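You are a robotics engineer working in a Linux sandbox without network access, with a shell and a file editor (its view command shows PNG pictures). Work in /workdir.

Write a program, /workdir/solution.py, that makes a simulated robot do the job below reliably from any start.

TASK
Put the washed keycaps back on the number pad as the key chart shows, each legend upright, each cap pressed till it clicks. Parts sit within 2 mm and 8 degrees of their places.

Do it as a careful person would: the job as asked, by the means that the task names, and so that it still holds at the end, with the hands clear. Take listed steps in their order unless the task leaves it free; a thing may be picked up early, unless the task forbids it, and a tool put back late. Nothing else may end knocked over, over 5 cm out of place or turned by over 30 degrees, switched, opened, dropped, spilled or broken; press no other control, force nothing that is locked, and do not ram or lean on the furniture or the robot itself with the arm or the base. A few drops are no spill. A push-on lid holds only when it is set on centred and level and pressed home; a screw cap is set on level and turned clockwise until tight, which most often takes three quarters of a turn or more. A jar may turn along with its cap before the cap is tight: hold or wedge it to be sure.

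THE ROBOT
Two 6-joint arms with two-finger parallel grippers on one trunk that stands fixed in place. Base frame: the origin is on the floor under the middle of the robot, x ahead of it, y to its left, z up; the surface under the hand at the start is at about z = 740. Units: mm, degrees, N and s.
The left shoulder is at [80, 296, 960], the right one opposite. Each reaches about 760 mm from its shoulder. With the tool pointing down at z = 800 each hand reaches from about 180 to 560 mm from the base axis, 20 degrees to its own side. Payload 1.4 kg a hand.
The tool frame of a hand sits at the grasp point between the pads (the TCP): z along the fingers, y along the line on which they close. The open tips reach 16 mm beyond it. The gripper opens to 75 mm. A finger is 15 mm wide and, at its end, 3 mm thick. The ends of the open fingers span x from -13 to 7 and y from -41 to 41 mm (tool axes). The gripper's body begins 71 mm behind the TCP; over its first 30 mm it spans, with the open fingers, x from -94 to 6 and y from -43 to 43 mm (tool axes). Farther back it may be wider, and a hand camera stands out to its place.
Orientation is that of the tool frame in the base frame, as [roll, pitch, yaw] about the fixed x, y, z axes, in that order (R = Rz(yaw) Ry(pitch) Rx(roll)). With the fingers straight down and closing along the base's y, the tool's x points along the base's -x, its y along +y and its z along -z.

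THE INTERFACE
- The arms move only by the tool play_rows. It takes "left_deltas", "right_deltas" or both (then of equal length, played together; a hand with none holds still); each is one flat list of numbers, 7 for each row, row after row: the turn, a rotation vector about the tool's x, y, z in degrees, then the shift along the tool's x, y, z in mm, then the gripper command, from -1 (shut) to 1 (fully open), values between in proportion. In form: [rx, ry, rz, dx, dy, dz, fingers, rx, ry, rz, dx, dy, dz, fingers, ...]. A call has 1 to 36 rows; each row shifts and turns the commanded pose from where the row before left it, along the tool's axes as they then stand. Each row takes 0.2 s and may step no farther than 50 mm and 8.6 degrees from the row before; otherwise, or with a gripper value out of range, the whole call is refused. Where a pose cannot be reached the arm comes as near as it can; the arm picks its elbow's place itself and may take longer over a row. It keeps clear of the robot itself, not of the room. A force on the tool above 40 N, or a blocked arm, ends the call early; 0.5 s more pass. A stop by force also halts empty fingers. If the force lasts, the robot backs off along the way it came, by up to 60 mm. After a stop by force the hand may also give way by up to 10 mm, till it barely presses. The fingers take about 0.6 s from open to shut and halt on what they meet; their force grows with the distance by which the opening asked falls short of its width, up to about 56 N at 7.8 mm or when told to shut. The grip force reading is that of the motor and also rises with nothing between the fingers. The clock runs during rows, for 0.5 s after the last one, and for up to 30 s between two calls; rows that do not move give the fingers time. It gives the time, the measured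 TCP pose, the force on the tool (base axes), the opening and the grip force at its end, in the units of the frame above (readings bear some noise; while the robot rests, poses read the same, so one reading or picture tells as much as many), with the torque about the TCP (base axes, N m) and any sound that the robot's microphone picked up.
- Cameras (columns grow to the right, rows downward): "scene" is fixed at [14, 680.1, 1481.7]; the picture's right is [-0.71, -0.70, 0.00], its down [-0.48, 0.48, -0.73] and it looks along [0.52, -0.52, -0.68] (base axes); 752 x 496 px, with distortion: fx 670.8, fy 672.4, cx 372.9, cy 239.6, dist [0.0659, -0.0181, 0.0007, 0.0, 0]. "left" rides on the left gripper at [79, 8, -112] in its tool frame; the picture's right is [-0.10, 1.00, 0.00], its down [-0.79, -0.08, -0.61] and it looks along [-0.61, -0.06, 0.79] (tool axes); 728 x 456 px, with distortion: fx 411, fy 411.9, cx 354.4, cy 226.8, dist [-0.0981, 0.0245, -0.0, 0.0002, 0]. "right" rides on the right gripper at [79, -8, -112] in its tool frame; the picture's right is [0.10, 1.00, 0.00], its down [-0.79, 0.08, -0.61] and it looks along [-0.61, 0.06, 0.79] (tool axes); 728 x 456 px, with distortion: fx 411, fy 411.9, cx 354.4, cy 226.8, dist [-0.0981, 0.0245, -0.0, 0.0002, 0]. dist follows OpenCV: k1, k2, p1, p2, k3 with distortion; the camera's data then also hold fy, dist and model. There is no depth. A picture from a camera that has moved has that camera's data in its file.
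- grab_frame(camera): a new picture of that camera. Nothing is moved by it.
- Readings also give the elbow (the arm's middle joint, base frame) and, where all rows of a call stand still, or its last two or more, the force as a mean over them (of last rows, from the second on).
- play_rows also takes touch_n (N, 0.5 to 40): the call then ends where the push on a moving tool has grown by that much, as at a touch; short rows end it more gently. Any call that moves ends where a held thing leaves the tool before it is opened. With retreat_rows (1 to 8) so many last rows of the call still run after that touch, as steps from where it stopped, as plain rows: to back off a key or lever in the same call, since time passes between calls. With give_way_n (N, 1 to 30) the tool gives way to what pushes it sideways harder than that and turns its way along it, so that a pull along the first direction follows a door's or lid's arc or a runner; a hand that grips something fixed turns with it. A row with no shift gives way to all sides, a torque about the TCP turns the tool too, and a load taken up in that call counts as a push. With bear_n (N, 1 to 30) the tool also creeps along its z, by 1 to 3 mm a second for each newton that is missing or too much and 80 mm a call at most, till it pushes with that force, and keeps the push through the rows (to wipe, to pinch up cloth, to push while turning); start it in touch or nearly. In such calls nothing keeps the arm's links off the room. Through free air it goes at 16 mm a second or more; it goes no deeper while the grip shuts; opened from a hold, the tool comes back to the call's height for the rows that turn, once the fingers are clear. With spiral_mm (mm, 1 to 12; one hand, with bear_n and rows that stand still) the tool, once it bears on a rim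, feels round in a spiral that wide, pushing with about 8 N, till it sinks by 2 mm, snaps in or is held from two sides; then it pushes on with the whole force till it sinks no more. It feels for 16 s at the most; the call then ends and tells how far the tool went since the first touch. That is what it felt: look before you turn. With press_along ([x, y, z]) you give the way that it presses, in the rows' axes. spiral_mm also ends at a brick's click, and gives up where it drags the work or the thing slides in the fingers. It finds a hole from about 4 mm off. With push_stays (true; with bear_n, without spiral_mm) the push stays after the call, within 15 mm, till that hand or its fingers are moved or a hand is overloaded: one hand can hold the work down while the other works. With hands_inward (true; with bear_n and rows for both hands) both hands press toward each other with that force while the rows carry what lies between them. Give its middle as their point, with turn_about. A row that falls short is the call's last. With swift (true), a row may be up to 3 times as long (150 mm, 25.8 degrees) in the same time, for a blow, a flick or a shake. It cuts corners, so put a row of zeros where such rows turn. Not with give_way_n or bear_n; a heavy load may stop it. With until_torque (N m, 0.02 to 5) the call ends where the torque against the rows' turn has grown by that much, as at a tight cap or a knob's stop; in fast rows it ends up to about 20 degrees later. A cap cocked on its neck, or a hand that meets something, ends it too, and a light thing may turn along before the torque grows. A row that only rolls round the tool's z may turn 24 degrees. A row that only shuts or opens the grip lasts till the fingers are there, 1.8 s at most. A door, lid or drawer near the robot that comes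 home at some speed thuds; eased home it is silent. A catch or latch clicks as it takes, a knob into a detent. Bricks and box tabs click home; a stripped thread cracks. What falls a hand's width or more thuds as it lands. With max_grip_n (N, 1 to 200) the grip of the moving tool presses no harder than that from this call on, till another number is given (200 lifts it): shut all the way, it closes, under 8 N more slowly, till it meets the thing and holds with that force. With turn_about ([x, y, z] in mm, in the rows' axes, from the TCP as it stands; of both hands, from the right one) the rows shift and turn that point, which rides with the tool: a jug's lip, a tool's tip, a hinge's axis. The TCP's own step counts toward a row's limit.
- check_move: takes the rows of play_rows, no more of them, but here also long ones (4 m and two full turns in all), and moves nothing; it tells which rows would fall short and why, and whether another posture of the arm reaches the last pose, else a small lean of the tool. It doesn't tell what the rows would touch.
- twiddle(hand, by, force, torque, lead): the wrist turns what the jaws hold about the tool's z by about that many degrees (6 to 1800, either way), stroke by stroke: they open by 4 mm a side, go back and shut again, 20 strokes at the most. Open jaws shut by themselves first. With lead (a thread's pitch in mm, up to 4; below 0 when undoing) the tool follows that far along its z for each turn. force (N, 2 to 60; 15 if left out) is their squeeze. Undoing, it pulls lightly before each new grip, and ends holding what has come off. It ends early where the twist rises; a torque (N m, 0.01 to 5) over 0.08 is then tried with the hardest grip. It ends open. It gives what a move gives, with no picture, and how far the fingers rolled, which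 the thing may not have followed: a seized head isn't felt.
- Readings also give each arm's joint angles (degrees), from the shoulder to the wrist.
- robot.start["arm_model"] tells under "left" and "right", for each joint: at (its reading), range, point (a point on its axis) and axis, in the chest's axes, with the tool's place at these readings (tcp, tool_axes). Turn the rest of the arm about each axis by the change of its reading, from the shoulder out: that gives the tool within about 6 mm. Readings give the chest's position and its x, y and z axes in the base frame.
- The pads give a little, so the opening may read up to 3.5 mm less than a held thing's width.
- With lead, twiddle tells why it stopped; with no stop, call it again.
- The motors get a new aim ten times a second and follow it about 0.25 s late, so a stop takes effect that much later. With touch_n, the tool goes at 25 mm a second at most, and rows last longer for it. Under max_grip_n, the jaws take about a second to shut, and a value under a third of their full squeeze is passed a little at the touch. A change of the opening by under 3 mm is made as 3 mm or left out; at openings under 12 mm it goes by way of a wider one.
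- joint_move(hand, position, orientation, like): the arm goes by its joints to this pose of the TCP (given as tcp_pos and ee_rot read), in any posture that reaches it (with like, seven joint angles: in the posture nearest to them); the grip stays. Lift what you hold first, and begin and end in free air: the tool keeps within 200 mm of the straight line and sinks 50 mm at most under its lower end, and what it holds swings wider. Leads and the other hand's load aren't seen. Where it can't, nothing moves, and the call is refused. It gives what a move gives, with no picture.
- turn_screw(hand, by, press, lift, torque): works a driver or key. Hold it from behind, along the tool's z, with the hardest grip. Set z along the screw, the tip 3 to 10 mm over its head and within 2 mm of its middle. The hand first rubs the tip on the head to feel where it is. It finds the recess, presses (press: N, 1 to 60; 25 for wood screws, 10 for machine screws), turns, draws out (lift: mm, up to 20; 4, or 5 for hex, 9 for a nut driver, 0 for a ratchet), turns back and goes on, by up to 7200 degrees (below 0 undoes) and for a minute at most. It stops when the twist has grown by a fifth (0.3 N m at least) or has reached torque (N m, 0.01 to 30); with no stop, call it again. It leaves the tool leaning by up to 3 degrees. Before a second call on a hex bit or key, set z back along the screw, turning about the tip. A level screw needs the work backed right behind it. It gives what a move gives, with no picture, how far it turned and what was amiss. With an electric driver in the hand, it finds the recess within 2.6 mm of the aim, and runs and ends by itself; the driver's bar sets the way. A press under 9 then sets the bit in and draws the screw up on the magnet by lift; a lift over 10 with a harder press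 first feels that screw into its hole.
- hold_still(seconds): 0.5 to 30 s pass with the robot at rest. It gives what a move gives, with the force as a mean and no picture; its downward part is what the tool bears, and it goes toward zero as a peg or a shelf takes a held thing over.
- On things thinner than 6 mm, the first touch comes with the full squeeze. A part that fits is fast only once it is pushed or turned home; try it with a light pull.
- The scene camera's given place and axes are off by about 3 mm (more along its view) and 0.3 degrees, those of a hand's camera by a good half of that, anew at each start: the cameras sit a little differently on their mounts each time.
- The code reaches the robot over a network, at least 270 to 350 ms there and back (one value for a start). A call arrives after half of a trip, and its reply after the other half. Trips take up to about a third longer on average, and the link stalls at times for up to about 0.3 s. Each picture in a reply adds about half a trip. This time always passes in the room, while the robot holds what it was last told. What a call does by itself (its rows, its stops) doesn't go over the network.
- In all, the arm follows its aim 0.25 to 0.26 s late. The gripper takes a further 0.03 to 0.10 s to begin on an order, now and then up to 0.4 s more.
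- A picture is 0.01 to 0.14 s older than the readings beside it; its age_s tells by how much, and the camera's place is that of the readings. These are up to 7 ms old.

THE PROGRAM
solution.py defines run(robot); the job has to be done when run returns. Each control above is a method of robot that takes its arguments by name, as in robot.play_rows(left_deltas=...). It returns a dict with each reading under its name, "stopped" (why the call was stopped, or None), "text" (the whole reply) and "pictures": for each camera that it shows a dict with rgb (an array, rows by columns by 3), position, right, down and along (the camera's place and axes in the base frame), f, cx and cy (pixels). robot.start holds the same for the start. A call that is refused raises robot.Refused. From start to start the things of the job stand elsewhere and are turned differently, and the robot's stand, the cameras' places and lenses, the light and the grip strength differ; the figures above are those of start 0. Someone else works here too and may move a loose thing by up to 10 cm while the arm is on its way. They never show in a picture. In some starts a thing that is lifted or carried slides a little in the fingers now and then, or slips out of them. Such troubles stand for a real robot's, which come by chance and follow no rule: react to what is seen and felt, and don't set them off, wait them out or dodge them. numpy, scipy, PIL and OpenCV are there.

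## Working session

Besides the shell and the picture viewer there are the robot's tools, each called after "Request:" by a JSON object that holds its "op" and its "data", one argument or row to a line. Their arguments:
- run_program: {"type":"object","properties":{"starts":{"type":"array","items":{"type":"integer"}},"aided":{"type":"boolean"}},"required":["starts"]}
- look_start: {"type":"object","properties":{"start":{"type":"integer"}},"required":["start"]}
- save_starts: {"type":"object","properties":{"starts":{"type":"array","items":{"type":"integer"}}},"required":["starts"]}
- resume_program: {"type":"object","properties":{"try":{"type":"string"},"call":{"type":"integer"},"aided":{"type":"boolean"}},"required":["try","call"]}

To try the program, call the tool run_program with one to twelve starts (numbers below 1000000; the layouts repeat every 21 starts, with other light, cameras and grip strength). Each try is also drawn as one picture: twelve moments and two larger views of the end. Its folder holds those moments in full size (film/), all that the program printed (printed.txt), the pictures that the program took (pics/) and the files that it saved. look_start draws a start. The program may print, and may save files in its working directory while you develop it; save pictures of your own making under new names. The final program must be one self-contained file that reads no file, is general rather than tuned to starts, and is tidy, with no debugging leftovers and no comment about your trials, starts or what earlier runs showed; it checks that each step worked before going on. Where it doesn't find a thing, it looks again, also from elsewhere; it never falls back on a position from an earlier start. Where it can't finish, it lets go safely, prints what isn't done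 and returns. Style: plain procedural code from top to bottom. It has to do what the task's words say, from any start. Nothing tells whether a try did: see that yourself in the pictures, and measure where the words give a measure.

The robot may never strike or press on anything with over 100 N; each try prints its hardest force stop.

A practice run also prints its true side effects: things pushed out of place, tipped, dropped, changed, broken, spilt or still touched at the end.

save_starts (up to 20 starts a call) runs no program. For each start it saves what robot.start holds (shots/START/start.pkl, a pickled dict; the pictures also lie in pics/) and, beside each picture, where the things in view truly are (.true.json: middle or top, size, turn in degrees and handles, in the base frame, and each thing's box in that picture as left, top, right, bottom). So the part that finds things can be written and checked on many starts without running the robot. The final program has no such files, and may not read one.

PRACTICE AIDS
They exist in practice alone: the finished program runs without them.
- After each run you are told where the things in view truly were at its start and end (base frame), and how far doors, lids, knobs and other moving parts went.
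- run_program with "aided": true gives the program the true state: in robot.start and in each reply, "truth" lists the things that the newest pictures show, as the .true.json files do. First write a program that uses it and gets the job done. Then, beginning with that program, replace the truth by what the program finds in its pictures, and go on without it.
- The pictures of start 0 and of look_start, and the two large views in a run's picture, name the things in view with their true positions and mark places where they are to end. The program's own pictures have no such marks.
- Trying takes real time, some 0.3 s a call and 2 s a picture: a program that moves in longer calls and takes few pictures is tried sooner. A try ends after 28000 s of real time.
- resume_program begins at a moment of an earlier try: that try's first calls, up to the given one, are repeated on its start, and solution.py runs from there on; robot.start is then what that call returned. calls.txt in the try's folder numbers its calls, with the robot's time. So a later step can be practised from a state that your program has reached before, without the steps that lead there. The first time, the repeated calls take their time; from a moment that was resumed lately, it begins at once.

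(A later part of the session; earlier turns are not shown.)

```bash
cd /workdir && cp -r src dev/src_055 && python dev/final.py solution.py && wc solution.py && sed -n 1,420p solution.py
```

```text
unused top: []
shadows in colour_of {'key'}
shadows in extra_size {'key'}
shadows in cap_corners {'key'}
shadows in resting {'key'}
shadows in cap_model {'key'}
shadows in symmetry {'key'}
shadows in seat {'key'}
shadows in pad_model {'key'}
shadows in contrast {'a', 'b'}
shadows in cast {'a', 'b'}
shadows in edge_points {'a'}
unused in renew_aim {None}
shadows in eased {'a'}
shadows in drawn_legend {'key'}
shadows in likeness {'key'}
shadows in legend_shift {'key'}
shadows in read_legend {'key'}
shadows in see_pad {'key'}
shadows in new_cap {'key'}
shadows in name_caps {'key'}
shadows in stem_shows {'key'}
shadows in sits_on_stem {'key'}
shadows in is_sure {'key'}
shadows in seating_grasps {'key'}
shadows in hover_over {'key'}
shadows in is_due {'key'}
shadows in takes_stem {'key'}
shadows in recover {'key'}
shadows in move_next_cap {'key'}
shadows in keys_to_do {'key'}
shadows in work {'key'}
shadows in inspect_pad {'key'}
S unread set() S unset set()
lines 1946 long []
 1946 11963 90004 solution.py
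"""Put the keycaps back on the number pad, guided by the hand cameras.

Units are mm and degrees. Poses are 4 x 4 matrices. A cap's frame sits in the middle
of its underside, x towards the top of its legend; the pad's frame sits on the table
under the middle of the keys, x towards the maker's name.
"""
from collections import Counter
from functools import cache, partial
from itertools import product
from types import SimpleNamespace

import cv2
import numpy as np
from numpy.linalg import inv, norm
from scipy.ndimage import gaussian_filter1d, maximum_filter1d
from scipy.optimize import linear_sum_assignment
from scipy.spatial.transform import Rotation

TABLE_Z = 740.0
PITCH = 19.05
PLATE_Z = 16.0
STEM_TOP = 28.3
SEAT_Z = 24.0
CAP_HEIGHT = 12.3
LEGEND_Z = 12.7
UPRIGHT, ON_SIDE, ON_TOP = 0, 101, 180

# The key chart: row (towards the back) and column (towards the left), in key pitches.
CHART = {"Num": (2, 1.5), "/": (2, 0.5), "*": (2, -0.5), "-": (2, -1.5),
         "7": (1, 1.5), "8": (1, 0.5), "9": (1, -0.5), "+": (0.5, -1.5),
         "4": (0, 1.5), "5": (0, 0.5), "6": (0, -0.5),
         "1": (-1, 1.5), "2": (-1, 0.5), "3": (-1, -0.5), "Enter": (-1.5, -1.5),
         "0": (-2, 1), ".": (-2, -0.5)}

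MAT, CASE, PLATE, BLACK, RED, LIGHT, DARK, ORANGE, FINGER, DARK_TIPPED = range(10)
COLOURS = np.array([(62, 108, 78), (60, 74, 92), (130, 138, 132), (22, 26, 28), (125, 35, 35),
                    (128, 143, 114), (56, 70, 66), (160, 85, 25), (38, 42, 40), (56, 70, 66)], float)

HANDS = ("left", "right")
JOINTS = [0, 1, 3, 4, 5, 6]
FRICTION = np.array([0.46, 1.4, 0.5, 0.7, 0.64, 0.6])
STIFFNESS = np.array([1.4, 1.4, 1.4, 0.2, 0.2, 0.2])
SHOULDER_OUT, UPPER_ARM, FOREARM, WRIST_LINK, WRIST, STRAIGHT_ELBOW = 20, 264, 252.2, 74, (-44, 0, -166.25), 13.76
MOUNT = {"left": (-28.46, -31.36, 91.76, 79, 8, -112), "right": (-30.59, -27.72, 81.1, 79, -8, -112)}

S = SimpleNamespace()


# ---------------------------------------------------------------- poses

def turn(vector):
    return cv2.Rodrigues(np.radians(np.asarray(vector, float)))[0]


def turn_vector(R):
    sine = np.array([R[2, 1] - R[1, 2], R[0, 2] - R[2, 0], R[1, 0] - R[0, 1]]) / 2
    size, cosine = norm(sine), (np.trace(R) - 1) / 2
    if cosine < -0.99:
        return np.degrees(cv2.Rodrigues(np.ascontiguousarray(R))[0].ravel())
    return np.degrees(sine * (np.arctan2(size, cosine) / size if size > 1e-9 else 1))


def frame(R, position):
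    T = np.eye(4)
    T[:3, :3], T[:3, 3] = R, position
    return T


def pose(vector):
    return frame(turn(vector[:3]), vector[3:])


def six(T):
    return np.r_[turn_vector(T[:3, :3]), T[:3, 3]]


def shift(x, y, z):
    return frame(np.eye(3), (x, y, z))


def flat(x, y, yaw, z=TABLE_Z):
    return pose((0, 0, yaw, x, y, z))


def yaw_of(T):
    return np.degrees(np.arctan2(T[1, 0], T[0, 0]))


def wrap(angle, period=360):
    return (angle + period / 2) % period - period / 2


def apply(T, points):
    return np.asarray(points, float) @ T[:3, :3].T + T[:3, 3]


def difference(A, B):
    """The turn and the shift, in the outer frame, that take pose B to pose A."""
    return np.r_[turn_vector(A[:3, :3] @ B[:3, :3].T), A[:3, 3] - B[:3, 3]]


def moved(T, change):
    return frame(turn(change[:3]) @ T[:3, :3], T[:3, 3] + change[3:])


# ---------------------------------------------------------------- arm kinematics

def forward(hand, q):
    """The tool's pose at joint angles q, and its change for a degree of each joint."""
    model = S.robot.start["arm_model"][hand]
    R, t, points, axes = np.eye(3), np.array(S.robot.start["chest position"]), [], []
    for angle, i in zip(q, JOINTS):
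        axis, point = np.array(model["axis"][i]), np.array(model["point"][i])
        axis /= norm(axis)
        points.append(R @ point + t)
        axes.append(R @ axis)
        step = turn(axis * (angle - model["at"][i]))
        t, R = t + R @ (point - step @ point), R @ step
    u, _, v = np.linalg.svd(R @ np.array(model["tool_axes"]).T)
    T = frame(u @ v, R @ model["tcp"] + t)
    return T, np.c_[axes, np.radians(np.cross(axes, T[:3, 3] - points))].T


def arm_base(hand):
    return np.add(S.robot.start["chest position"], S.robot.start["arm_model"][hand]["point"][0]) * (1, 1, 0)


def inverse(hand, T):
    """Joint angles for a tool pose, elbow up. Beyond its reach the arm points at the pose, not quite stretched."""
    mirror = 1 if hand == "left" else -1
    wrist = apply(T, WRIST) - arm_base(hand)
    heading = np.degrees(np.arctan2(wrist[1], wrist[0]))
    M = turn((0, 0, -heading)) @ T[:3, :3] * (-1, 1, -1)
    pitch, side, roll = np.arctan2(M[0, 2], M[2, 2]), -np.arcsin(M[1, 2]), np.arctan2(M[1, 0], M[1, 1])
    out = norm(wrist[:2]) + WRIST_LINK * np.sin(pitch) - SHOULDER_OUT
    up = wrist[2] + WRIST_LINK * np.cos(pitch) - S.robot.start["chest position"][2]
    cosine = (out ** 2 + up ** 2 - UPPER_ARM ** 2 - FOREARM ** 2) / (2 * UPPER_ARM * FOREARM)
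    bend = np.arccos(np.clip(cosine, -1, 0.97))
    lean = np.arctan2(out, up) - np.arctan2(FOREARM * np.sin(bend), UPPER_ARM + FOREARM * np.cos(bend))
    lean, bend, pitch, side, roll = np.degrees([lean, bend, pitch, side, roll])
    bend += STRAIGHT_ELBOW
    return np.array([-mirror * heading, lean, bend, 180 + pitch - lean - bend, 90 + mirror * side, mirror * roll])


def read_pose(reply, hand):
    roll, pitch, yaw = reply[hand + "_ee_rot"]
    return frame(turn((0, 0, yaw)) @ turn((0, pitch, 0)) @ turn((roll, 0, 0)), reply[hand + "_tcp_pos"])


# ---------------------------------------------------------------- solid models

EDGES = np.array([(0, 1), (1, 2), (2, 3), (3, 0), (4, 5), (5, 6), (6, 7), (7, 4), (0, 4), (1, 5), (2, 6), (3, 7)])
FACES = np.array([(0, 1, 5), (1, 2, 6), (2, 3, 7), (3, 0, 4), (4, 5, 6), (0, 2, 1)])


def block(middle, foot, top, z0, z1):
    """The eight corners of a tapered block with the given half sizes at foot and top."""
    signs = np.array([(1, 1), (-1, 1), (-1, -1), (1, -1)])
    return np.r_[np.c_[signs * foot + middle, [z0] * 4], np.c_[signs * top + middle, [z1] * 4]]


def colour_of(key):
    return ORANGE if key == "Enter" else DARK if key in ("Num", "/", "*", "-", "+") else LIGHT


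def extra_size(key):
    return np.array([key in ("+", "Enter"), key == "0"]) * PITCH / 2


def cap_corners(key):
    return block((0, 0), 9 + extra_size(key), 6.87 + extra_size(key), 0, CAP_HEIGHT)


def resting(key, roll):
    """The pose of a cap that rests at the origin, rolled backwards by so much about its longer axis."""
    R = turn((0, -roll, 0)) @ turn((0, 0, 90 if roll and extra_size(key)[0] else 0))
    corners = cap_corners(key) @ R.T
    return frame(R, -np.r_[corners[:, :2].mean(0), corners[:, 2].min()])


def cap_model(key, roll=0):
    colour = DARK_TIPPED if roll and colour_of(key) == DARK else colour_of(key)
    return apply(resting(key, roll), cap_corners(key))[None], np.array([colour])


def symmetry(key, roll):
    """The least turn on the table after which a cap's outline is the same."""
    return 360 if roll % 180 else 180 if extra_size(key).any() else 90


def seat(key):
    return shift(*np.multiply(CHART[key], PITCH), SEAT_Z)


def pad_model(seated):
    solids = [block((5.27, 0), (62, 46.13), (62, 46.13), 2, PLATE_Z - 0.8),
              block((0, 0), (48.62, 39.05), (48.62, 39.05), PLATE_Z - 0.02, PLATE_Z)]
    colours = [CASE, PLATE]
    for key in CHART:
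        at = seat(key)[:2, 3]
        solids.append(block(at, 6.96, 5.32, PLATE_Z, PLATE_Z + 4.67))
        solids.append(block(at, (2.6, 3.35), (2.6, 3.35), PLATE_Z + 4.67, PLATE_Z + 8.04))
        colours += [BLACK, RED]
        if key in seated:
            solids.append(apply(seat(key), cap_corners(key)))
            colours.append(colour_of(key))
        else:
            solids += [block(at, half, half, PLATE_Z + 8.04, STEM_TOP) for half in ((1.95, 0.55), (0.55, 1.95))]
            colours += [RED, RED]
    return np.array(solids), np.array(colours)


TIP = np.array([6.4, 0, 15.0])
FINGER_SECTIONS = ((6.4, -5.3, 2.75, 14.8), (6.2, -25.4, 7.56, -11.3), (7, -42.8, 23.95, -53.2))


def gripper_model(width):
    """Both fingers and the gripper's body, in the tool frame."""
    solids = []
    for inner in (-width / 2 - 1e-3, width / 2 + 1e-3):
        rings = [[(front, inner, z), (back, inner, z),
                  (back, inner + np.sign(inner) * thick, z), (front, inner + np.sign(inner) * thick, z)]
                 for front, back, thick, z in FINGER_SECTIONS]
        solids += [rings[1] + rings[0], rings[2] + rings[1]]
    half = (50, 62)
    solids.append(block((-44, 0), half, half, -85, -57))
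    return np.array(solids, float), np.full(5, FINGER)


def placed(T, model):
    return apply(T, model[0]), model[1]


def joined(models):
    return np.concatenate([m[0] for m in models]), np.concatenate([m[1] for m in models])


# ---------------------------------------------------------------- fitting models to a picture

def contrast(a, b):
    """The direction of the change of colour from b to a; against the mat, without what shading would give."""
    change, other = COLOURS[a] - COLOURS[b], a + b - MAT
    if MAT in (a, b) and other != FINGER:
        shaded = COLOURS[MAT if other in (LIGHT, ORANGE) else other]
        part = 1 if other in (LIGHT, ORANGE, DARK_TIPPED) else 0.85
        change = change - part * shaded * (change @ shaded) / (shaded @ shaded)
    return change / max(norm(change), 1)


CONTRAST = np.array([[contrast(a, b) for b in range(len(COLOURS))] for a in range(len(COLOURS))])


def project(picture, points):
    x, y = points[..., 0] / points[..., 2], points[..., 1] / points[..., 2]
    k1, k2, p1, p2, k3 = picture["dist"]
    r = x * x + y * y
    return np.stack([picture["f"] * (x * k + 2 * p1 * x * y + p2 * (r + 2 * x * x)) + picture["cx"],
                     picture["fy"] * (y * k + p1 * (r + 2 * y * y) + 2 * p2 * x * y) + picture["cy"]], -1)


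def rays(picture, pixels):
    K = np.array([[picture["f"], 0, picture["cx"]], [0, picture["fy"], picture["cy"]], [0, 0, 1]])
    plain = cv2.undistortPoints(np.asarray(pixels, float).reshape(-1, 1, 2), K, np.asarray(picture["dist"], float))
    return np.c_[plain[:, 0], np.ones(len(plain))]


def cast(solids, directions):
    """For each ray from the camera: the depth, solid and face that it meets first."""
    a, b, c = (solids[:, FACES[:, i]] for i in range(3))
    normals = np.cross(b - a, c - a)
    normals *= np.sign((normals * (a - solids.mean(1)[:, None])).sum(2))[..., None]
    offsets = (normals * a).sum(2)
    outline = solids[..., :2] / np.maximum(solids[..., 2:], 1)
    depth, solid, face = np.full(len(directions), 1e9), np.full(len(directions), -1), np.zeros(len(directions), int)
    x, y = directions[:, 0], directions[:, 1]
    for i, (low, high) in enumerate(zip(outline.min(1), outline.max(1))):
        k = np.nonzero((x >= low[0]) & (x <= high[0]) & (y >= low[1]) & (y <= high[1]))[0]
        slope = directions[k] @ normals[i].T
        t = offsets[i] / np.where(abs(slope) < 1e-9, 1e-9, slope)
        entry = np.where(slope < 0, t, 0)
        first = entry.max(1)
        hit = (first < np.where(slope >= 0, t, 1e9).min(1)) & (first < depth[k])
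        depth[k[hit]], solid[k[hit]], face[k[hit]] = first[hit], i, entry.argmax(1)[hit]
    return depth, solid, face


def edge_points(picture, scene, count, spacing=3.0):
    """Points on the visible edges of the scene's first solids, their normals, and the change of colour across."""
    solids, colours = scene
    starts, ends = (solids[:count, EDGES[:, i]].reshape(-1, 3) for i in range(2))
    across = ends / ends[:, 2:] - starts / starts[:, 2:]
    length = norm(across, axis=1) * picture["f"] * (np.minimum(starts[:, 2], ends[:, 2]) > 20)
    n = np.clip((length - 2) // spacing, 0, 150).astype(int)
    edge = np.repeat(np.arange(len(n)), n)
    part = (np.arange(len(edge)) - np.repeat(np.cumsum(n) - n, n) + 1) / (n[edge] + 1)
    points = starts[edge] + (ends - starts)[edge] * part[:, None]
    normals = across[edge][:, [1, 0, 2]] * (-1, 1, 0) / norm(across[edge], axis=1)[:, None]
    directions, pixels = points / points[:, 2:], project(picture, points)
    size = np.array(picture["rgb"].shape[1::-1])
    inside = ((pixels > 4) & (pixels < size - 5) & (abs(directions[:, :2]) < 1.2)).all(1)
    points, normals, directions = points[inside], normals[inside], directions[inside]
    probes = [directions + normals * offset / picture["f"] for offset in (0, 0.3, -0.3, 1.6, -1.6)]
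    depth, solid, _ = (a.reshape(5, -1) for a in cast(solids, np.vstack(probes)))
    seen = np.r_[colours, MAT][solid]
    good = (depth[0] > points[:, 2] - 0.3) & (seen[1] == seen[3]) & (seen[2] == seen[4]) & (seen[1] != seen[2])
    return points[good], normals[good], CONTRAST[seen[1], seen[2]][good]


def find_edges(picture, points, normals, change, span):
    """Search across each model edge for the picture's edge: its place, direction and weight."""
    pixels = project(picture, points)
    normals = project(picture, points + normals * 0.01) - pixels
    normals /= norm(normals, axis=1)[:, None]
    steps = np.arange(-span - 2, span + 2.01, 0.25)
    line = (pixels[:, None] + normals[:, None] * steps[:, None]).astype(np.float32)
    values = cv2.remap(picture["rgb"], line[..., 0], line[..., 1], cv2.INTER_CUBIC, borderMode=cv2.BORDER_REPLICATE)
    profile = np.einsum("nsc,nc->ns", values, change)
    slope = gaussian_filter1d(profile, 2.5, axis=1, order=1) * 4
    i, k = np.arange(len(slope)), 8 + (slope * np.exp(-0.5 * (steps / (1.5 * span)) ** 2))[:, 8:-8].argmax(1)
    for _ in range(2):
        k = k + np.where(slope[i, k + 1] > slope[i, k], 1, np.where(slope[i, k - 1] > slope[i, k], -1, 0))
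    before, peak, after = slope[i, k - 1], slope[i, k], slope[i, k + 1]
    offset = steps[k] + np.clip(0.5 * (before - after) / np.minimum(before - 2 * peak + after, -1e-6), -1, 1) / 4
    weight = np.minimum(peak / 10, 1) * ((peak > 2.5) & (peak >= before) & (peak >= after))
    return pixels + normals * offset[:, None], normals, weight


def slid(picture, T, model, others, span):
    """Slide a model across the picture, by up to so many pixels, to where its edges match best."""
    points, normals, change = edge_points(picture, joined([placed(T, model)] + others), len(model[0]), 5.0)
    if len(points) < 10:
        return T
    smooth = cv2.GaussianBlur(picture["rgb"], (0, 0), 1.2)
    steps = np.arange(-span, span + 0.1, 1.5)
    moves = np.dstack(np.meshgrid(steps, steps)).reshape(-1, 2)
    pixels = project(picture, points)[:, None] + moves
    ahead, behind = (cv2.remap(smooth, (pixels + side * normals[:, None, :2]).astype(np.float32), None,
                               cv2.INTER_LINEAR, borderMode=cv2.BORDER_REPLICATE) for side in (1.5, -1.5))
    match = np.tanh(np.einsum("nsc,nc->ns", ahead - behind, change) / 25).mean(0)
    return shift(*moves[match.argmax()] * points[:, 2].mean() / picture["f"], 0) @ T


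def fit(picture, T, model, others, spread, spans=(6, 4, 2, 2)):
    """Refine a model's pose T in the camera's frame by its edges.

    spread is how far T may be off, about and along the model's own axes. Gives the pose,
    the information that the picture holds on it, and the share and count of matching edges."""
    guess, prior = T, np.diag(1 / np.square(np.array(spread, float)))
    for span in spans:
        points, normals, change = edge_points(picture, joined([placed(T, model)] + others), len(model[0]))
        if len(points) < 10:
            return SimpleNamespace(T=guess, information=np.zeros((6, 6)), share=0.0, count=0, points=0)
        found, normals, strength = find_edges(picture, points, normals, change, span)
        points = apply(inv(T), points)
        pixels = project(picture, apply(T, points))
        J = np.stack([((project(picture, apply(T @ pose(d / 100), points)) - pixels) * normals).sum(1) * 100
                      for d in np.eye(6)], 1)
        for _ in range(4):
            error = ((found - project(picture, apply(T, points))) * normals).sum(1)
            weight = strength / (1 + (4 * error / span) ** 2)
            information = J.T @ (J * weight[:, None])
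            T = T @ pose(np.linalg.solve(information + prior, J.T @ (weight * error) + prior @ six(inv(T) @ guess)))
    good = (strength > 0) & (abs(error) < 0.8)
    return SimpleNamespace(T=T, information=information, share=good.mean(), count=int(good.sum()), points=len(good))


# ---------------------------------------------------------------- where the hands truly are

# Per arm the filter holds: four joint offsets that turn the tool, an offset of its place in the base
# and in the tool frame, five terms that vary with posture, and a local rest that fades as the arm moves.
ARM_SPREAD = np.r_[0.8, 3.5, 3.5, 3.5, [4] * 6, [2] * 5]
LOCAL_SPREAD = np.array([0.35, 0.35, 0.35, 1.5, 1.5, 1.5])
ARM_STATE = {"left": slice(0, 21), "right": slice(21, 42)}
LOCAL_STATE = {"left": slice(15, 21), "right": slice(36, 42)}
PAD_STATE = slice(42, 45)


def error_terms(hand, q):
    """How the filter's state turns and shifts the tool at joint angles q."""
    T, J = forward(hand, q)
    terms = np.zeros((6, 45))
    arm = terms[:, ARM_STATE[hand]]
    arm[:3, :4] = J[:3, [0, 3, 4, 5]]
    arm[3:, 4:15] = np.c_[np.eye(3), T[:3, :3] - S.home[hand][0][:3, :3], (J - S.home[hand][1])[3:, :5]]
    arm[:, 15:] = np.eye(6)
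    return terms


def pose_at(hand, q):
    """Where the tool truly stands at the joint readings q."""
    return moved(forward(hand, q)[0], error_terms(hand, q) @ S.state)


def tool_pose(hand):
    return moved(S.read[hand], error_terms(hand, S.joints[hand]) @ S.state)


def camera_pose(hand):
    return tool_pose(hand) @ S.mount[hand]


def joints_for(hand, T):
    """The joint readings at which the tool truly stands at T."""
    q = inverse(hand, T)
    for _ in range(2):
        q = inverse(hand, moved(T, -error_terms(hand, q) @ S.state))
    return q


def pad_pose():
    return flat(*S.state[PAD_STATE])


def learn(hand, seen, on_pad=False):
    """Update the filter from a fitted thing that lies flat on the table, or from the pad as a landmark."""
    tool = tool_pose(hand)
    found = tool @ S.mount[hand] @ seen.T
    expected = pad_pose() if on_pad else flat(found[0, 3], found[1, 3], yaw_of(found))
    terms = error_terms(hand, S.joints[hand])
```

```bash
cd /workdir && sed -n 420,860p solution.py
```

```text
    terms = error_terms(hand, S.joints[hand])
    terms[3:] += np.radians(np.cross(terms[:3].T, found[:3, 3] - tool[:3, 3])).T
    terms[[3, 4, 2], PAD_STATE] = -np.eye(3)
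    axes = np.kron(np.eye(2), found[:3, :3])
    floor = np.diag(np.square([0.15] * 3 + [0.2] * 3 if on_pad else [2] * 3 + [0.5] * 3))
    noise = axes @ inv(seen.information + 1e-4 * np.eye(6)) @ axes.T * 0.6 + floor
    rows = slice(None) if on_pad else [0, 1, 5]
    terms, noise, error = terms[rows], noise[rows][:, rows], difference(expected, found)[rows]
    if error @ np.linalg.solve(terms @ S.doubt @ terms.T + noise, error) > 35:
        if not on_pad or seen.count < 300:
            return
        S.doubt[PAD_STATE, PAD_STATE] += np.diag(np.square([50, 50, 20]))
    gain = S.doubt @ terms.T @ inv(terms @ S.doubt @ terms.T + noise)
    S.state = S.state + gain @ error
    S.doubt = S.doubt - gain @ terms @ S.doubt
    S.doubt = (S.doubt + S.doubt.T) / 2


def take_pose(hand, T, q):
    """Note a new reading of the tool's pose; what was learnt locally fades with the way gone."""
    at, J = forward(hand, q)
    q = q + np.linalg.solve(J, difference(T, at))
    keep, local = np.exp(-(norm(q - S.joints[hand]) + 0.2) / 25), LOCAL_STATE[hand]
    S.state[local] *= keep
    S.doubt[local] *= keep
    S.doubt[:, local] *= keep
    S.doubt[local, local] += np.diag((1 - keep ** 2) * LOCAL_SPREAD ** 2)
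    S.read[hand], S.joints[hand] = T, q


def take_reading(reply):
    S.reading = reply
    S.clicked |= any(line.startswith("heard") and "snap" in line for line in reply["text"].splitlines())
    for hand in HANDS:
        take_pose(hand, read_pose(reply, hand), np.array(reply[hand + "_joint angles"])[JOINTS])


def begin(robot):
    S.robot, S.reading = robot, robot.start
    S.read = {hand: read_pose(robot.start, hand) for hand in HANDS}
    S.joints = {hand: np.array(robot.start[hand + "_joint angles"])[JOINTS] for hand in HANDS}
    S.aim, S.aim_joints = dict(S.read), dict(S.joints)
    S.opening = {hand: S.reading[hand + "_width"] for hand in HANDS}
    S.mount = {hand: pose(MOUNT[hand]) for hand in HANDS}
    S.calibrated, S.fresh = {hand: 0 for hand in HANDS}, {hand: 0 for hand in HANDS}
    S.seated, S.silent, S.doubtful = set(), set(), set()
    S.caps, S.held, S.pad_found, S.clicked = [], None, False, False
    S.tries, S.trim, S.mislaid = Counter(), np.zeros(6), None
    S.bare, S.parked = np.zeros(MAP.shape[:2], bool), set()
    S.home = {hand: forward(hand, (0, 40, 80, 40, 90, 0)) for hand in HANDS}
    S.state = np.zeros(45)
    S.doubt = np.diag(np.r_[ARM_SPREAD, LOCAL_SPREAD, ARM_SPREAD, LOCAL_SPREAD, 100, 100, 20] ** 2)
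    S.unknown, S.views = search_area(), survey_views()


# ---------------------------------------------------------------- moving

LIFTING, WRIST_JOINTS = [1, 3], [3, 4, 5]
FIRM, GENTLE = 25, 4


def friction(hand, q):
    """How far each joint's aim must lead it before it moves. The shoulder's grows as the arm reaches out."""
    radius = norm((forward(hand, q)[0][:3, 3] - arm_base(hand))[:2])
    return FRICTION + (0, np.interp(radius, (250, 340, 470, 640), (-0.7, -0.28, 0.02, 0.3)), 0, 0, 0, 0)


def send(hand, aims, **options):
    """Aim the joints at a list of angles, a row each; an entry may also be a new opening."""
    S.parked.discard(hand)
    S.fresh[hand] -= 1
    rows = []
    for aim in aims:
        if np.ndim(aim) == 0:
            S.opening[hand], aim = aim, S.aim_joints[hand]
        step = six(inv(S.aim[hand]) @ forward(hand, aim)[0])
        parts = int(max(norm(step[:3]) / 7.5, norm(step[3:]) / 40)) + 1
        for between in np.linspace(S.aim_joints[hand], aim, parts + 1)[1:]:
            T = forward(hand, between)[0]
            rows.append([*six(inv(S.aim[hand]) @ T), min(S.opening[hand] / 37.5 - 1, 1)])
            S.aim[hand] = T
        S.aim_joints[hand] = aim
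    for first in range(0, len(rows), 36):
        take_reading(S.robot.play_rows(**{hand + "_deltas": np.ravel(rows[first:first + 36]).tolist()}, **options))
        if S.reading["stopped"] or "out of reach" in S.reading["text"]:
            S.aim[hand], S.aim_joints[hand], S.fresh[hand] = S.read[hand], S.joints[hand], 0
            break


def renew_aim(hand):
    """When the commanded pose is in doubt, send the arm to where it stands, so that it is known exactly."""
    if S.fresh[hand] > 0:
        return
    try:
        reply = S.robot.joint_move(hand=hand, position=S.reading[hand + "_tcp_pos"],
                                   orientation=S.reading[hand + "_ee_rot"])
    except S.robot.Refused:
        return
    S.aim[hand], S.aim_joints[hand], S.fresh[hand] = S.read[hand], S.joints[hand], 40
    take_reading(reply)


def paced(hand, path):
    """Add steps where the joints' offsets change quickly, as in a stretched arm, or the tool would swing out."""
    stops = [S.joints[hand]] + path
    offsets = [np.linalg.solve(forward(hand, q)[1], error_terms(hand, q) @ S.state) for q in stops]
    counts = abs(np.diff(offsets, axis=0)).max(1).astype(int) + 2
    return [q for start, end, count in zip(stops, path, counts) for q in np.linspace(start, end, count)[1:]]


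def play(hand, path):
    """Lead the joints through a list of angles with their friction made up for, and leave them slack."""
    path, aims, side = paced(hand, path), [], np.zeros(6)
    for before, q in zip([S.joints[hand]] + path, path):
        side = np.clip(side + (q - before) / 0.1, -1, 1)
        aims.append(q + side * friction(hand, q))
    send(hand, aims + aims[-1:] + path[-1:], max_grip_n=GENTLE)
    if (abs(S.joints[hand] - path[-1]) > FRICTION + 0.6).any():
        S.fresh[hand] = 0


def grip_pose(tilt, ahead, height):
    """The tool's pose over a point: leaning outwards, the fingers' lowest corners so far ahead and above."""
    R = turn((0, 180 - tilt, 0))
    return frame(R, (ahead, 0, height) - R @ TIP)


def eased(start, end, count):
    return [start + (end - start) * (1 - np.cos(a)) / 2 for a in np.linspace(0, np.pi, count + 1)[1:]]


def tip_error(hand, q, T):
    return difference(T @ shift(*TIP), pose_at(hand, q) @ shift(*TIP))


def solved(hand, q, T, joints, scale=np.diag([0.02, 0.02, 0.2, 1, 1, 1])):
    """The angles that, from q and by these joints alone, bring the fingertips nearest to where they are at T."""
    q = q.copy()
    for _ in range(3):
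        q[joints] += np.linalg.lstsq(scale @ forward(hand, q)[1][:, joints], scale @ tip_error(hand, q, T))[0]
    return q


def raised(hand, q, height):
    return solved(hand, q, shift(0, 0, height) @ pose_at(hand, q), LIFTING)


def rise(hand, height):
    play(hand, [raised(hand, S.joints[hand], height * part) for part in (0.04, 0.1, 0.2, 0.35, 0.6, 1)])


def settle(hand, q, height):
    """Come down on to joint angles q from this height, allowing for how far the last descents here missed."""
    renew_aim(hand)
    end = q - S.trim
    top = raised(hand, end, height)
    short = pose_at(hand, top)[2, 3] - tool_pose(hand)[2, 3]
    start = [raised(hand, S.joints[hand], short)] if short > 0 else []
    play(hand, start + [top + (end - top) * part for part in (0, 0, 0.35, 0.65, 0.87, 1)])
    S.trim = S.trim + np.clip(S.joints[hand] - q, -1, 1) * (0, 0.5, 0.15, 0.3, 0, 0)


def reach(hand, T, height, tolerance):
    """Bring the fingertips to within a tolerance of a pose: ahead, aside and in height.

    The joints stick and slip, so as few as will do are used: kicks of the wrist, or else a new descent."""
    scale = np.kron(np.eye(2), turn((0, 0, -yaw_of(T)))) / np.r_[3, 3, 2, tolerance][:, None]
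    error = lambda q: abs(scale @ tip_error(hand, q, T)).max()
    kick, step = np.ones(6), np.zeros(6)
    for attempt in range(8):
        q, allowed = S.joints[hand], 1 + 0.06 * attempt
        if error(q) < allowed or attempt and S.reading["stopped"]:
            return
        last, step = step, solved(hand, q, T, WRIST_JOINTS, scale) - q
        if error(q + step) < allowed - 0.25 and abs(step[3:5]).max() < 1.2:
            step[abs(step) < 0.08] = 0
            kick = np.where(step * last > 0.5 * last ** 2, kick + 0.15, 1)
            send(hand, [q + step + np.sign(step) * kick * FRICTION] * 3 + [q + step])
        else:
            goal, step = solved(hand, q, T, [1] + WRIST_JOINTS, scale), np.zeros(6)
            settle(hand, goal if error(goal) < 0.75 else joints_for(hand, T), height)


def lower(hand, T, beyond, squeeze=GENTLE):
    """Go straight down to a pose and aim so far beyond it, so that what is met is pressed lightly."""
    q, end = S.joints[hand], solved(hand, S.joints[hand], T, LIFTING)
    past = raised(hand, end, -beyond)
    path = paced(hand, eased(q, end, 8)[1:]) + [end + (past - end) * part for part in (0.3, 0.6, 1, 1)]
    send(hand, [p + np.sign(past - q) * friction(hand, q) for p in path], max_grip_n=squeeze)


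def push(hand, force):
    """Press straight down on what holds the tool up, by aiming each joint as far ahead as its spring needs."""
    give = -np.degrees(forward(hand, S.joints[hand])[1][5]) / 1000 / STIFFNESS
    aim = S.joints[hand] + give * force + friction(hand, S.joints[hand]) * (0, 1, 1, 0, 0, 0)
    send(hand, np.linspace(S.aim_joints[hand], aim, 5)[[1, 2, 3, 4, 4]])


def ease_off(hand):
    """Take the push off the tool, so that it stays where it is when the fingers open."""
    send(hand, [(S.aim_joints[hand] + S.joints[hand]) / 2, S.joints[hand], S.joints[hand]])


# ---------------------------------------------------------------- finding things

def developed(picture):
    """A copy of the picture with its colours balanced on the green mat, and a mask of what is not mat."""
    rgb = picture["rgb"].astype(np.float32)
    smooth = cv2.GaussianBlur(rgb, (0, 0), 1.0)
    logs = np.log(smooth + 3)
    hue = logs[..., 1:2] - logs[..., ::2]
    green = (hue[..., 0] > 0.2) & (hue.sum(2) > 0.5) & (hue[..., 1] > 0.05)
    if not green.any():
        green[:] = True
    mask = (np.median(hue[green], axis=0) - hue > (0.16, 0.2)).any(2).astype(np.uint8)
    for operation in (cv2.MORPH_OPEN, cv2.MORPH_CLOSE):
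        mask = cv2.morphologyEx(mask, operation, np.ones((3, 3), np.uint8))
    gain = COLOURS[MAT] / np.maximum(np.median(smooth[green], axis=0), 1)
    return dict(picture, rgb=rgb * gain.astype(np.float32), things=mask > 0)


def snapshot(hand):
    reply = S.robot.grab_frame(camera=hand)
    picture = developed(reply["pictures"][hand])
    return picture


def own_gripper(hand):
    return placed(inv(S.mount[hand]), gripper_model(S.reading[hand + "_width"]))


def calibrate(hand, picture):
    """Find how the camera truly sits on the hand, from the outline of the open fingers."""
    solids, colours = gripper_model(S.reading[hand + "_width"])
    given = inv(pose(MOUNT[hand]))
    seen = fit(picture, given, (solids[:4], colours[:4]), [placed(given, (solids[4:], colours[4:]))],
               (0.1, 0.1, 0.1, 4, 4, 4), (12, 8, 5, 3, 2, 2))
    if seen.count > S.calibrated[hand]:
        S.mount[hand], S.calibrated[hand] = inv(seen.T), seen.count


def outline_mask(picture, solids, margin=0):
    mask = np.zeros(picture["rgb"].shape[:2], np.uint8)
    for solid in solids:
        line = solid[EDGES[:, 0]] + (solid[EDGES[:, 1]] - solid[EDGES[:, 0]]) * np.linspace(0, 1, 5)[:, None, None]
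        line = line[line[..., 2] > 5]
        line = line[(abs(line[:, :2]) < 1.6 * line[:, 2:]).all(1)]
        if len(line) > 2:
            hull = cv2.convexHull((project(picture, line) * 16).round().astype(np.int32))
            cv2.fillConvexPoly(mask, hull, 1, shift=4)
    return cv2.dilate(mask, np.ones((2 * margin + 1,) * 2, np.uint8)) > 0


def on_plane(picture, camera, pixel, z):
    direction = camera[:3, :3] @ rays(picture, pixel)[0]
    return camera[:3, 3] + direction * (z - camera[2, 3]) / min(direction[2], -0.05)


def sampled(picture, image, points):
    """The image at points given in the camera's frame; zero where they are out of view."""
    ahead = (abs(points[..., :2]) < 1.3 * points[..., 2:]).all(-1)
    pixels = np.where(ahead[..., None], project(picture, np.where(ahead[..., None], points, 1)), -9)
    return cv2.remap(np.asarray(image, np.float32), pixels.astype(np.float32), None, cv2.INTER_LINEAR)


def search_pad(hand, picture, front):
    """Look for the pad anywhere in the picture, by comparing its drawn likeness with a view from above."""
    camera, model = camera_pose(hand), pad_model(S.seated)
    step, level = 1.5, TABLE_Z + 20
    x, y = np.meshgrid(np.arange(250, 800, step), np.arange(-250, 450, step), indexing="ij")
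    points = apply(inv(camera), np.dstack([x, y, np.full_like(x, level)]))
    known = sampled(picture, ~outline_mask(picture, joined(front)[0], 5), points)[..., None] > 0.99
    view = (sampled(picture, picture["rgb"] / COLOURS[MAT], points) - 1) * known
    view = cv2.GaussianBlur(np.clip(view, -1, 1.2), (0, 0), 1.2)
    near = np.dstack([*np.meshgrid(*[np.arange(-60, 61) * step] * 2, indexing="ij"), np.zeros((121, 121))])
    guesses = []
    for yaw in range(-30, 31, 6):
        place = np.array([520, 100, level])
        for _ in range(2):
            directions = apply(inv(camera), place + near).reshape(-1, 3)
            solids = placed(inv(camera) @ flat(*place[:2], yaw), model)[0]
            hit = cast(solids, directions / np.maximum(directions[:, 2:], 1))[1]
            drawn = (COLOURS[np.r_[model[1], MAT][hit]] / COLOURS[MAT] - 1).reshape(121, 121, 3)
            drawn = cv2.GaussianBlur(drawn.astype(np.float32), (0, 0), 1.2)
            match = cv2.matchTemplate(view, drawn, cv2.TM_CCORR_NORMED)
            i, j = np.unravel_index(np.nan_to_num(match).argmax(), match.shape)
            place = np.array([x[i + 60, 0], y[0, j + 60], level])
        guesses.append((match[i, j], flat(*place[:2], yaw)))
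    guesses.sort(key=lambda guess: -guess[0])
    fits = [fit(picture, inv(camera) @ T, model, front, (6, 6, 6, 15, 15, 15), (8, 6, 4, 3, 2, 2))
            for _, T in guesses[:3]]
    return max(fits, key=lambda seen: seen.share * seen.count)


def farther(T, distance):
    return shift(*T[:3, 3] * distance / norm(T[:3, 3])) @ T


def fit_cap(picture, T, kind, roll, others, spread):
    """Fit a cap by its edges. Pale caps look a little larger, and so nearer, than they are; dark ones smaller."""
    nearer = -1.2 if colour_of(kind) == DARK else 1.15
    seen = fit(picture, farther(T, -nearer), cap_model(kind, roll), others, spread, (4, 3, 2, 2))
    seen.T, seen.kind, seen.roll = farther(seen.T, nearer), kind, roll
    return seen


def kinds_like(pixels):
    """A key of each shape that comes in the colour of these pixels."""
    red, _, blue = np.median(pixels, axis=0)
    if blue < 0.75 * red:
        return ["Enter"]
    red, _, blue = np.median(pixels[pixels.sum(1) >= np.percentile(pixels.sum(1), 55)], axis=0)
    return ["1", "0"] if blue < 1.055 * red else ["-", "+"]


def fit_patch(picture, camera, patch, hidden, front, roll):
    """Fit a cap that lies this way up to a patch of the picture that is of about a cap's size."""
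    pixels = np.argwhere(patch)
    middle, (top, left), (bottom, right) = pixels.mean(0)[::-1], np.maximum(pixels.min(0) - 30, 0), pixels.max(0) + 30
    part, shown = patch[top:bottom, left:right], ~hidden[top:bottom, left:right]
    tries = []
    for kind in kinds_like(picture["rgb"][patch]):
        corners = cap_model(kind, roll)[0][0]
        place = on_plane(picture, camera, middle, TABLE_Z + corners[:, 2].mean())
        for yaw in range(0, symmetry(kind, roll), 10):
            T = flat(*place[:2], yaw)
            hull = cv2.convexHull(project(picture, apply(inv(camera) @ T, corners)).astype(np.float32))
            moments = cv2.moments(hull)
            centre = np.array([moments["m10"], moments["m01"]]) / moments["m00"]
            T[:2, 3] += (place - on_plane(picture, camera, centre, place[2]))[:2]
            drawn = np.zeros(part.shape, np.uint8)
            cv2.fillConvexPoly(drawn, ((hull + middle - centre - (left, top)) * 16).astype(np.int32), 1, shift=4)
            both = drawn[part].sum()
            tries.append((both / (len(pixels) + drawn[shown].sum() - both), kind, T))
    tries.sort(key=lambda t: -t[0])
    other_ways = [t for t in tries if abs(wrap(yaw_of(t[2]) - yaw_of(tries[0][2]))) > 45 and roll == ON_SIDE]
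    fits = []
    for overlap, kind, T in tries[:1] + other_ways[:1]:
        fits.append(fit_cap(picture, inv(camera) @ T, kind, roll, front, (1.5, 1.5, 10, 5, 5, 5)))
        fits[-1].overlap = overlap
    return max(fits, key=merit)


def merit(seen):
    return seen.share + 2 * seen.overlap


def find_caps(hand, picture, front):
    """Fit a cap to each cap-sized patch on the mat; front lists the models of what else is in view."""
    camera, hidden = camera_pose(hand), outline_mask(picture, joined(front)[0], 4)
    rim = np.pad(hidden[3:-3, 3:-3], 3, constant_values=True)
    rim = cv2.dilate(rim.astype(np.uint8), np.ones((3, 3), np.uint8)) > 0
    count, labels, stats, middles = cv2.connectedComponentsWithStats((picture["things"] & ~hidden).astype(np.uint8))
    found = []
    for i in range(1, count):
        distance = apply(inv(camera), on_plane(picture, camera, middles[i], TABLE_Z + 6))[2]
        if not 150 < stats[i, 4] * (distance / picture["f"]) ** 2 < 1500 or distance > 450:
            continue
        patch = labels == i
        whole = rim[patch].sum() < 0.8 * np.sqrt(stats[i, 4])
        seen = fit_patch(picture, camera, patch, hidden, front, UPRIGHT)
        if whole and norm(seen.T[:3, 3]) < 340 and read_legend(top_face(picture, seen.T, seen.kind), seen.kind) is None:
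            seen = max([seen] + [fit_patch(picture, camera, patch, hidden, front, roll) for roll in (ON_SIDE, ON_TOP)],
                       key=merit)
        seen.whole = whole and seen.overlap > 0.7
        if seen.overlap > 0.6 and seen.share > 0.5 or whole and seen.overlap > 0.75:
            found.append(seen)
    return found


# ---------------------------------------------------------------- reading legends

# Each legend as pen strokes, in tenths of a millimetre to the right of and above the cap's middle.
STROKES = {
    "Num": "-49,-15 -49,18 -26,-15 -26,18 | -13,9 -12,-12 -5,-14 4,-13 4,9 "
           "| 18,-15 19,8 33,7 33,-15 | 33,7 47,8 49,-15",
    "/": "-7,-36 7,36",
    "*": "-2,15 -2,28 | -17,18 -2,15 12,18 | -11,2 -2,15 7,2",
    "-": "-28,15 30,15",
    "+": "-29,6 29,6 | 0,-23 0,35",
    ".": "0,-28 0,-30",
    "Enter": "-34,14 -51,14 -51,-13 -34,-13 | -51,1 -36,1 | -22,-14 -22,5 -6,5 -6,-14 | 7,12 7,-14 "
             "| 32,-12 20,-12 20,4 32,4 35,-3 20,-3 | 46,-13 46,6 51,7",
    "0": "0,33 13,28 19,10 19,-10 13,-28 0,-33 -13,-28 -19,-10 -19,10 -13,28 0,33",
    "1": "-15,24 3,33 3,-31 | -16,-31 21,-31",
    "2": "-19,21 -9,31 5,31 17,22 13,6 -14,-19 -21,-32 19,-32",
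    "3": "-18,23 -9,32 10,31 19,19 9,1 -2,1 | 9,1 20,-16 14,-30 -7,-33 -20,-22",
    "4": "13,-32 13,32 5,29 -25,-17 22,-17",
    "5": "17,33 -15,33 -17,2 3,7 17,3 22,-16 12,-30 -6,-32 -19,-23",
    "6": "16,25 2,33 -13,27 -20,6 -16,-25 -1,-33 16,-28 19,-8 11,3 -3,4 -20,-5 | -25,-50 25,-50",
    "7": "-19,32 22,32 0,-8 -6,-33",
    "8": "0,2 13,7 19,21 9,33 -9,33 -19,21 -13,7 0,2 15,-4 21,-19 11,-32 -11,-32 -21,-19 -15,-4 0,2",
    "9": "-19,-24 -6,-32 12,-27 20,-2 14,27 0,34 -17,29 -21,9 -11,-4 8,-3 19,8 | -25,-50 25,-50"}
KEYS = list(CHART)
SAME_BOTH_WAYS = ("0", "/")
UNLIKELY = 40.0


def drawn_legend(key):
    """A key's legend at four pixels to the millimetre."""
    ink = np.zeros((720, 720), np.uint8)
    for stroke in STROKES[key].split("|"):
        points = np.array([point.split(",") for point in stroke.split()], int) * (4, -4) + 360
        cv2.polylines(ink, [points], False, 255, 30 if key in ("Num", "Enter", "*") else 46)
    ink = cv2.resize(ink, (72, 72), interpolation=cv2.INTER_AREA).astype(np.float32)
    return (ink + ink[::-1, ::-1]) / 2 if key in SAME_BOTH_WAYS else ink


LEGENDS = {key: drawn_legend(key) for key in KEYS}
SHIFTS = np.dstack(np.meshgrid(*[np.arange(-12, 13)] * 2, indexing="ij"))


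def top_face(picture, T, kind):
    """The ink on the top of the cap at T without its shading, how the camera blurs it, and how much it can tell."""
    steps = (23.5 - np.arange(48)) / 4
    points = apply(T, np.dstack([*np.meshgrid(steps, steps, indexing="ij"), np.full((48, 48), LEGEND_Z)]))
    grey = sampled(picture, picture["rgb"].mean(2), points)
    ink, shading = -np.log(grey + 5) if colour_of(kind) == LIGHT else grey, norm(T[:3, 3]) / 30
    pixels = project(picture, points)
    spread = np.c_[pixels[25, 24] - pixels[24, 24], pixels[24, 25] - pixels[24, 24]]
    blur = np.exp(-0.5 * np.square(SHIFTS[4:-4, 4:-4] @ spread.T / 0.8).sum(2)).astype(np.float32)
    return SimpleNamespace(ink=ink - cv2.GaussianBlur(ink, (0, 0), shading), shading=shading, blur=blur,
                           worth=min(abs(np.linalg.det(spread)) * 150, 60))


def likeness(face, key, quarter):
    """How well a face matches a legend turned by so many quarters, at each of the shifts."""
    legend = cv2.filter2D(np.rot90(LEGENDS[key], quarter), -1, face.blur)
    legend -= cv2.GaussianBlur(legend, (0, 0), face.shading)
    return np.maximum(cv2.matchTemplate(legend, face.ink, cv2.TM_CCOEFF_NORMED), 0)


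def legend_shift(face, key, quarter=0, least=0.68):
    """How far from its place on the face the legend appears, ahead and aside; very far if it does not."""
    match = cv2.resize(likeness(face, key, quarter), None, fx=15, fy=15, interpolation=cv2.INTER_LANCZOS4)
    place = (np.array(divmod(match.argmax(), len(match))) - len(match) // 2) / 60
    return place if match.max() > least else np.full(2, 99.0)


def read_legend(face, kind):
    """For each key and quarter turn: how unlikely it is that the face shows that legend. None if it shows none."""
```

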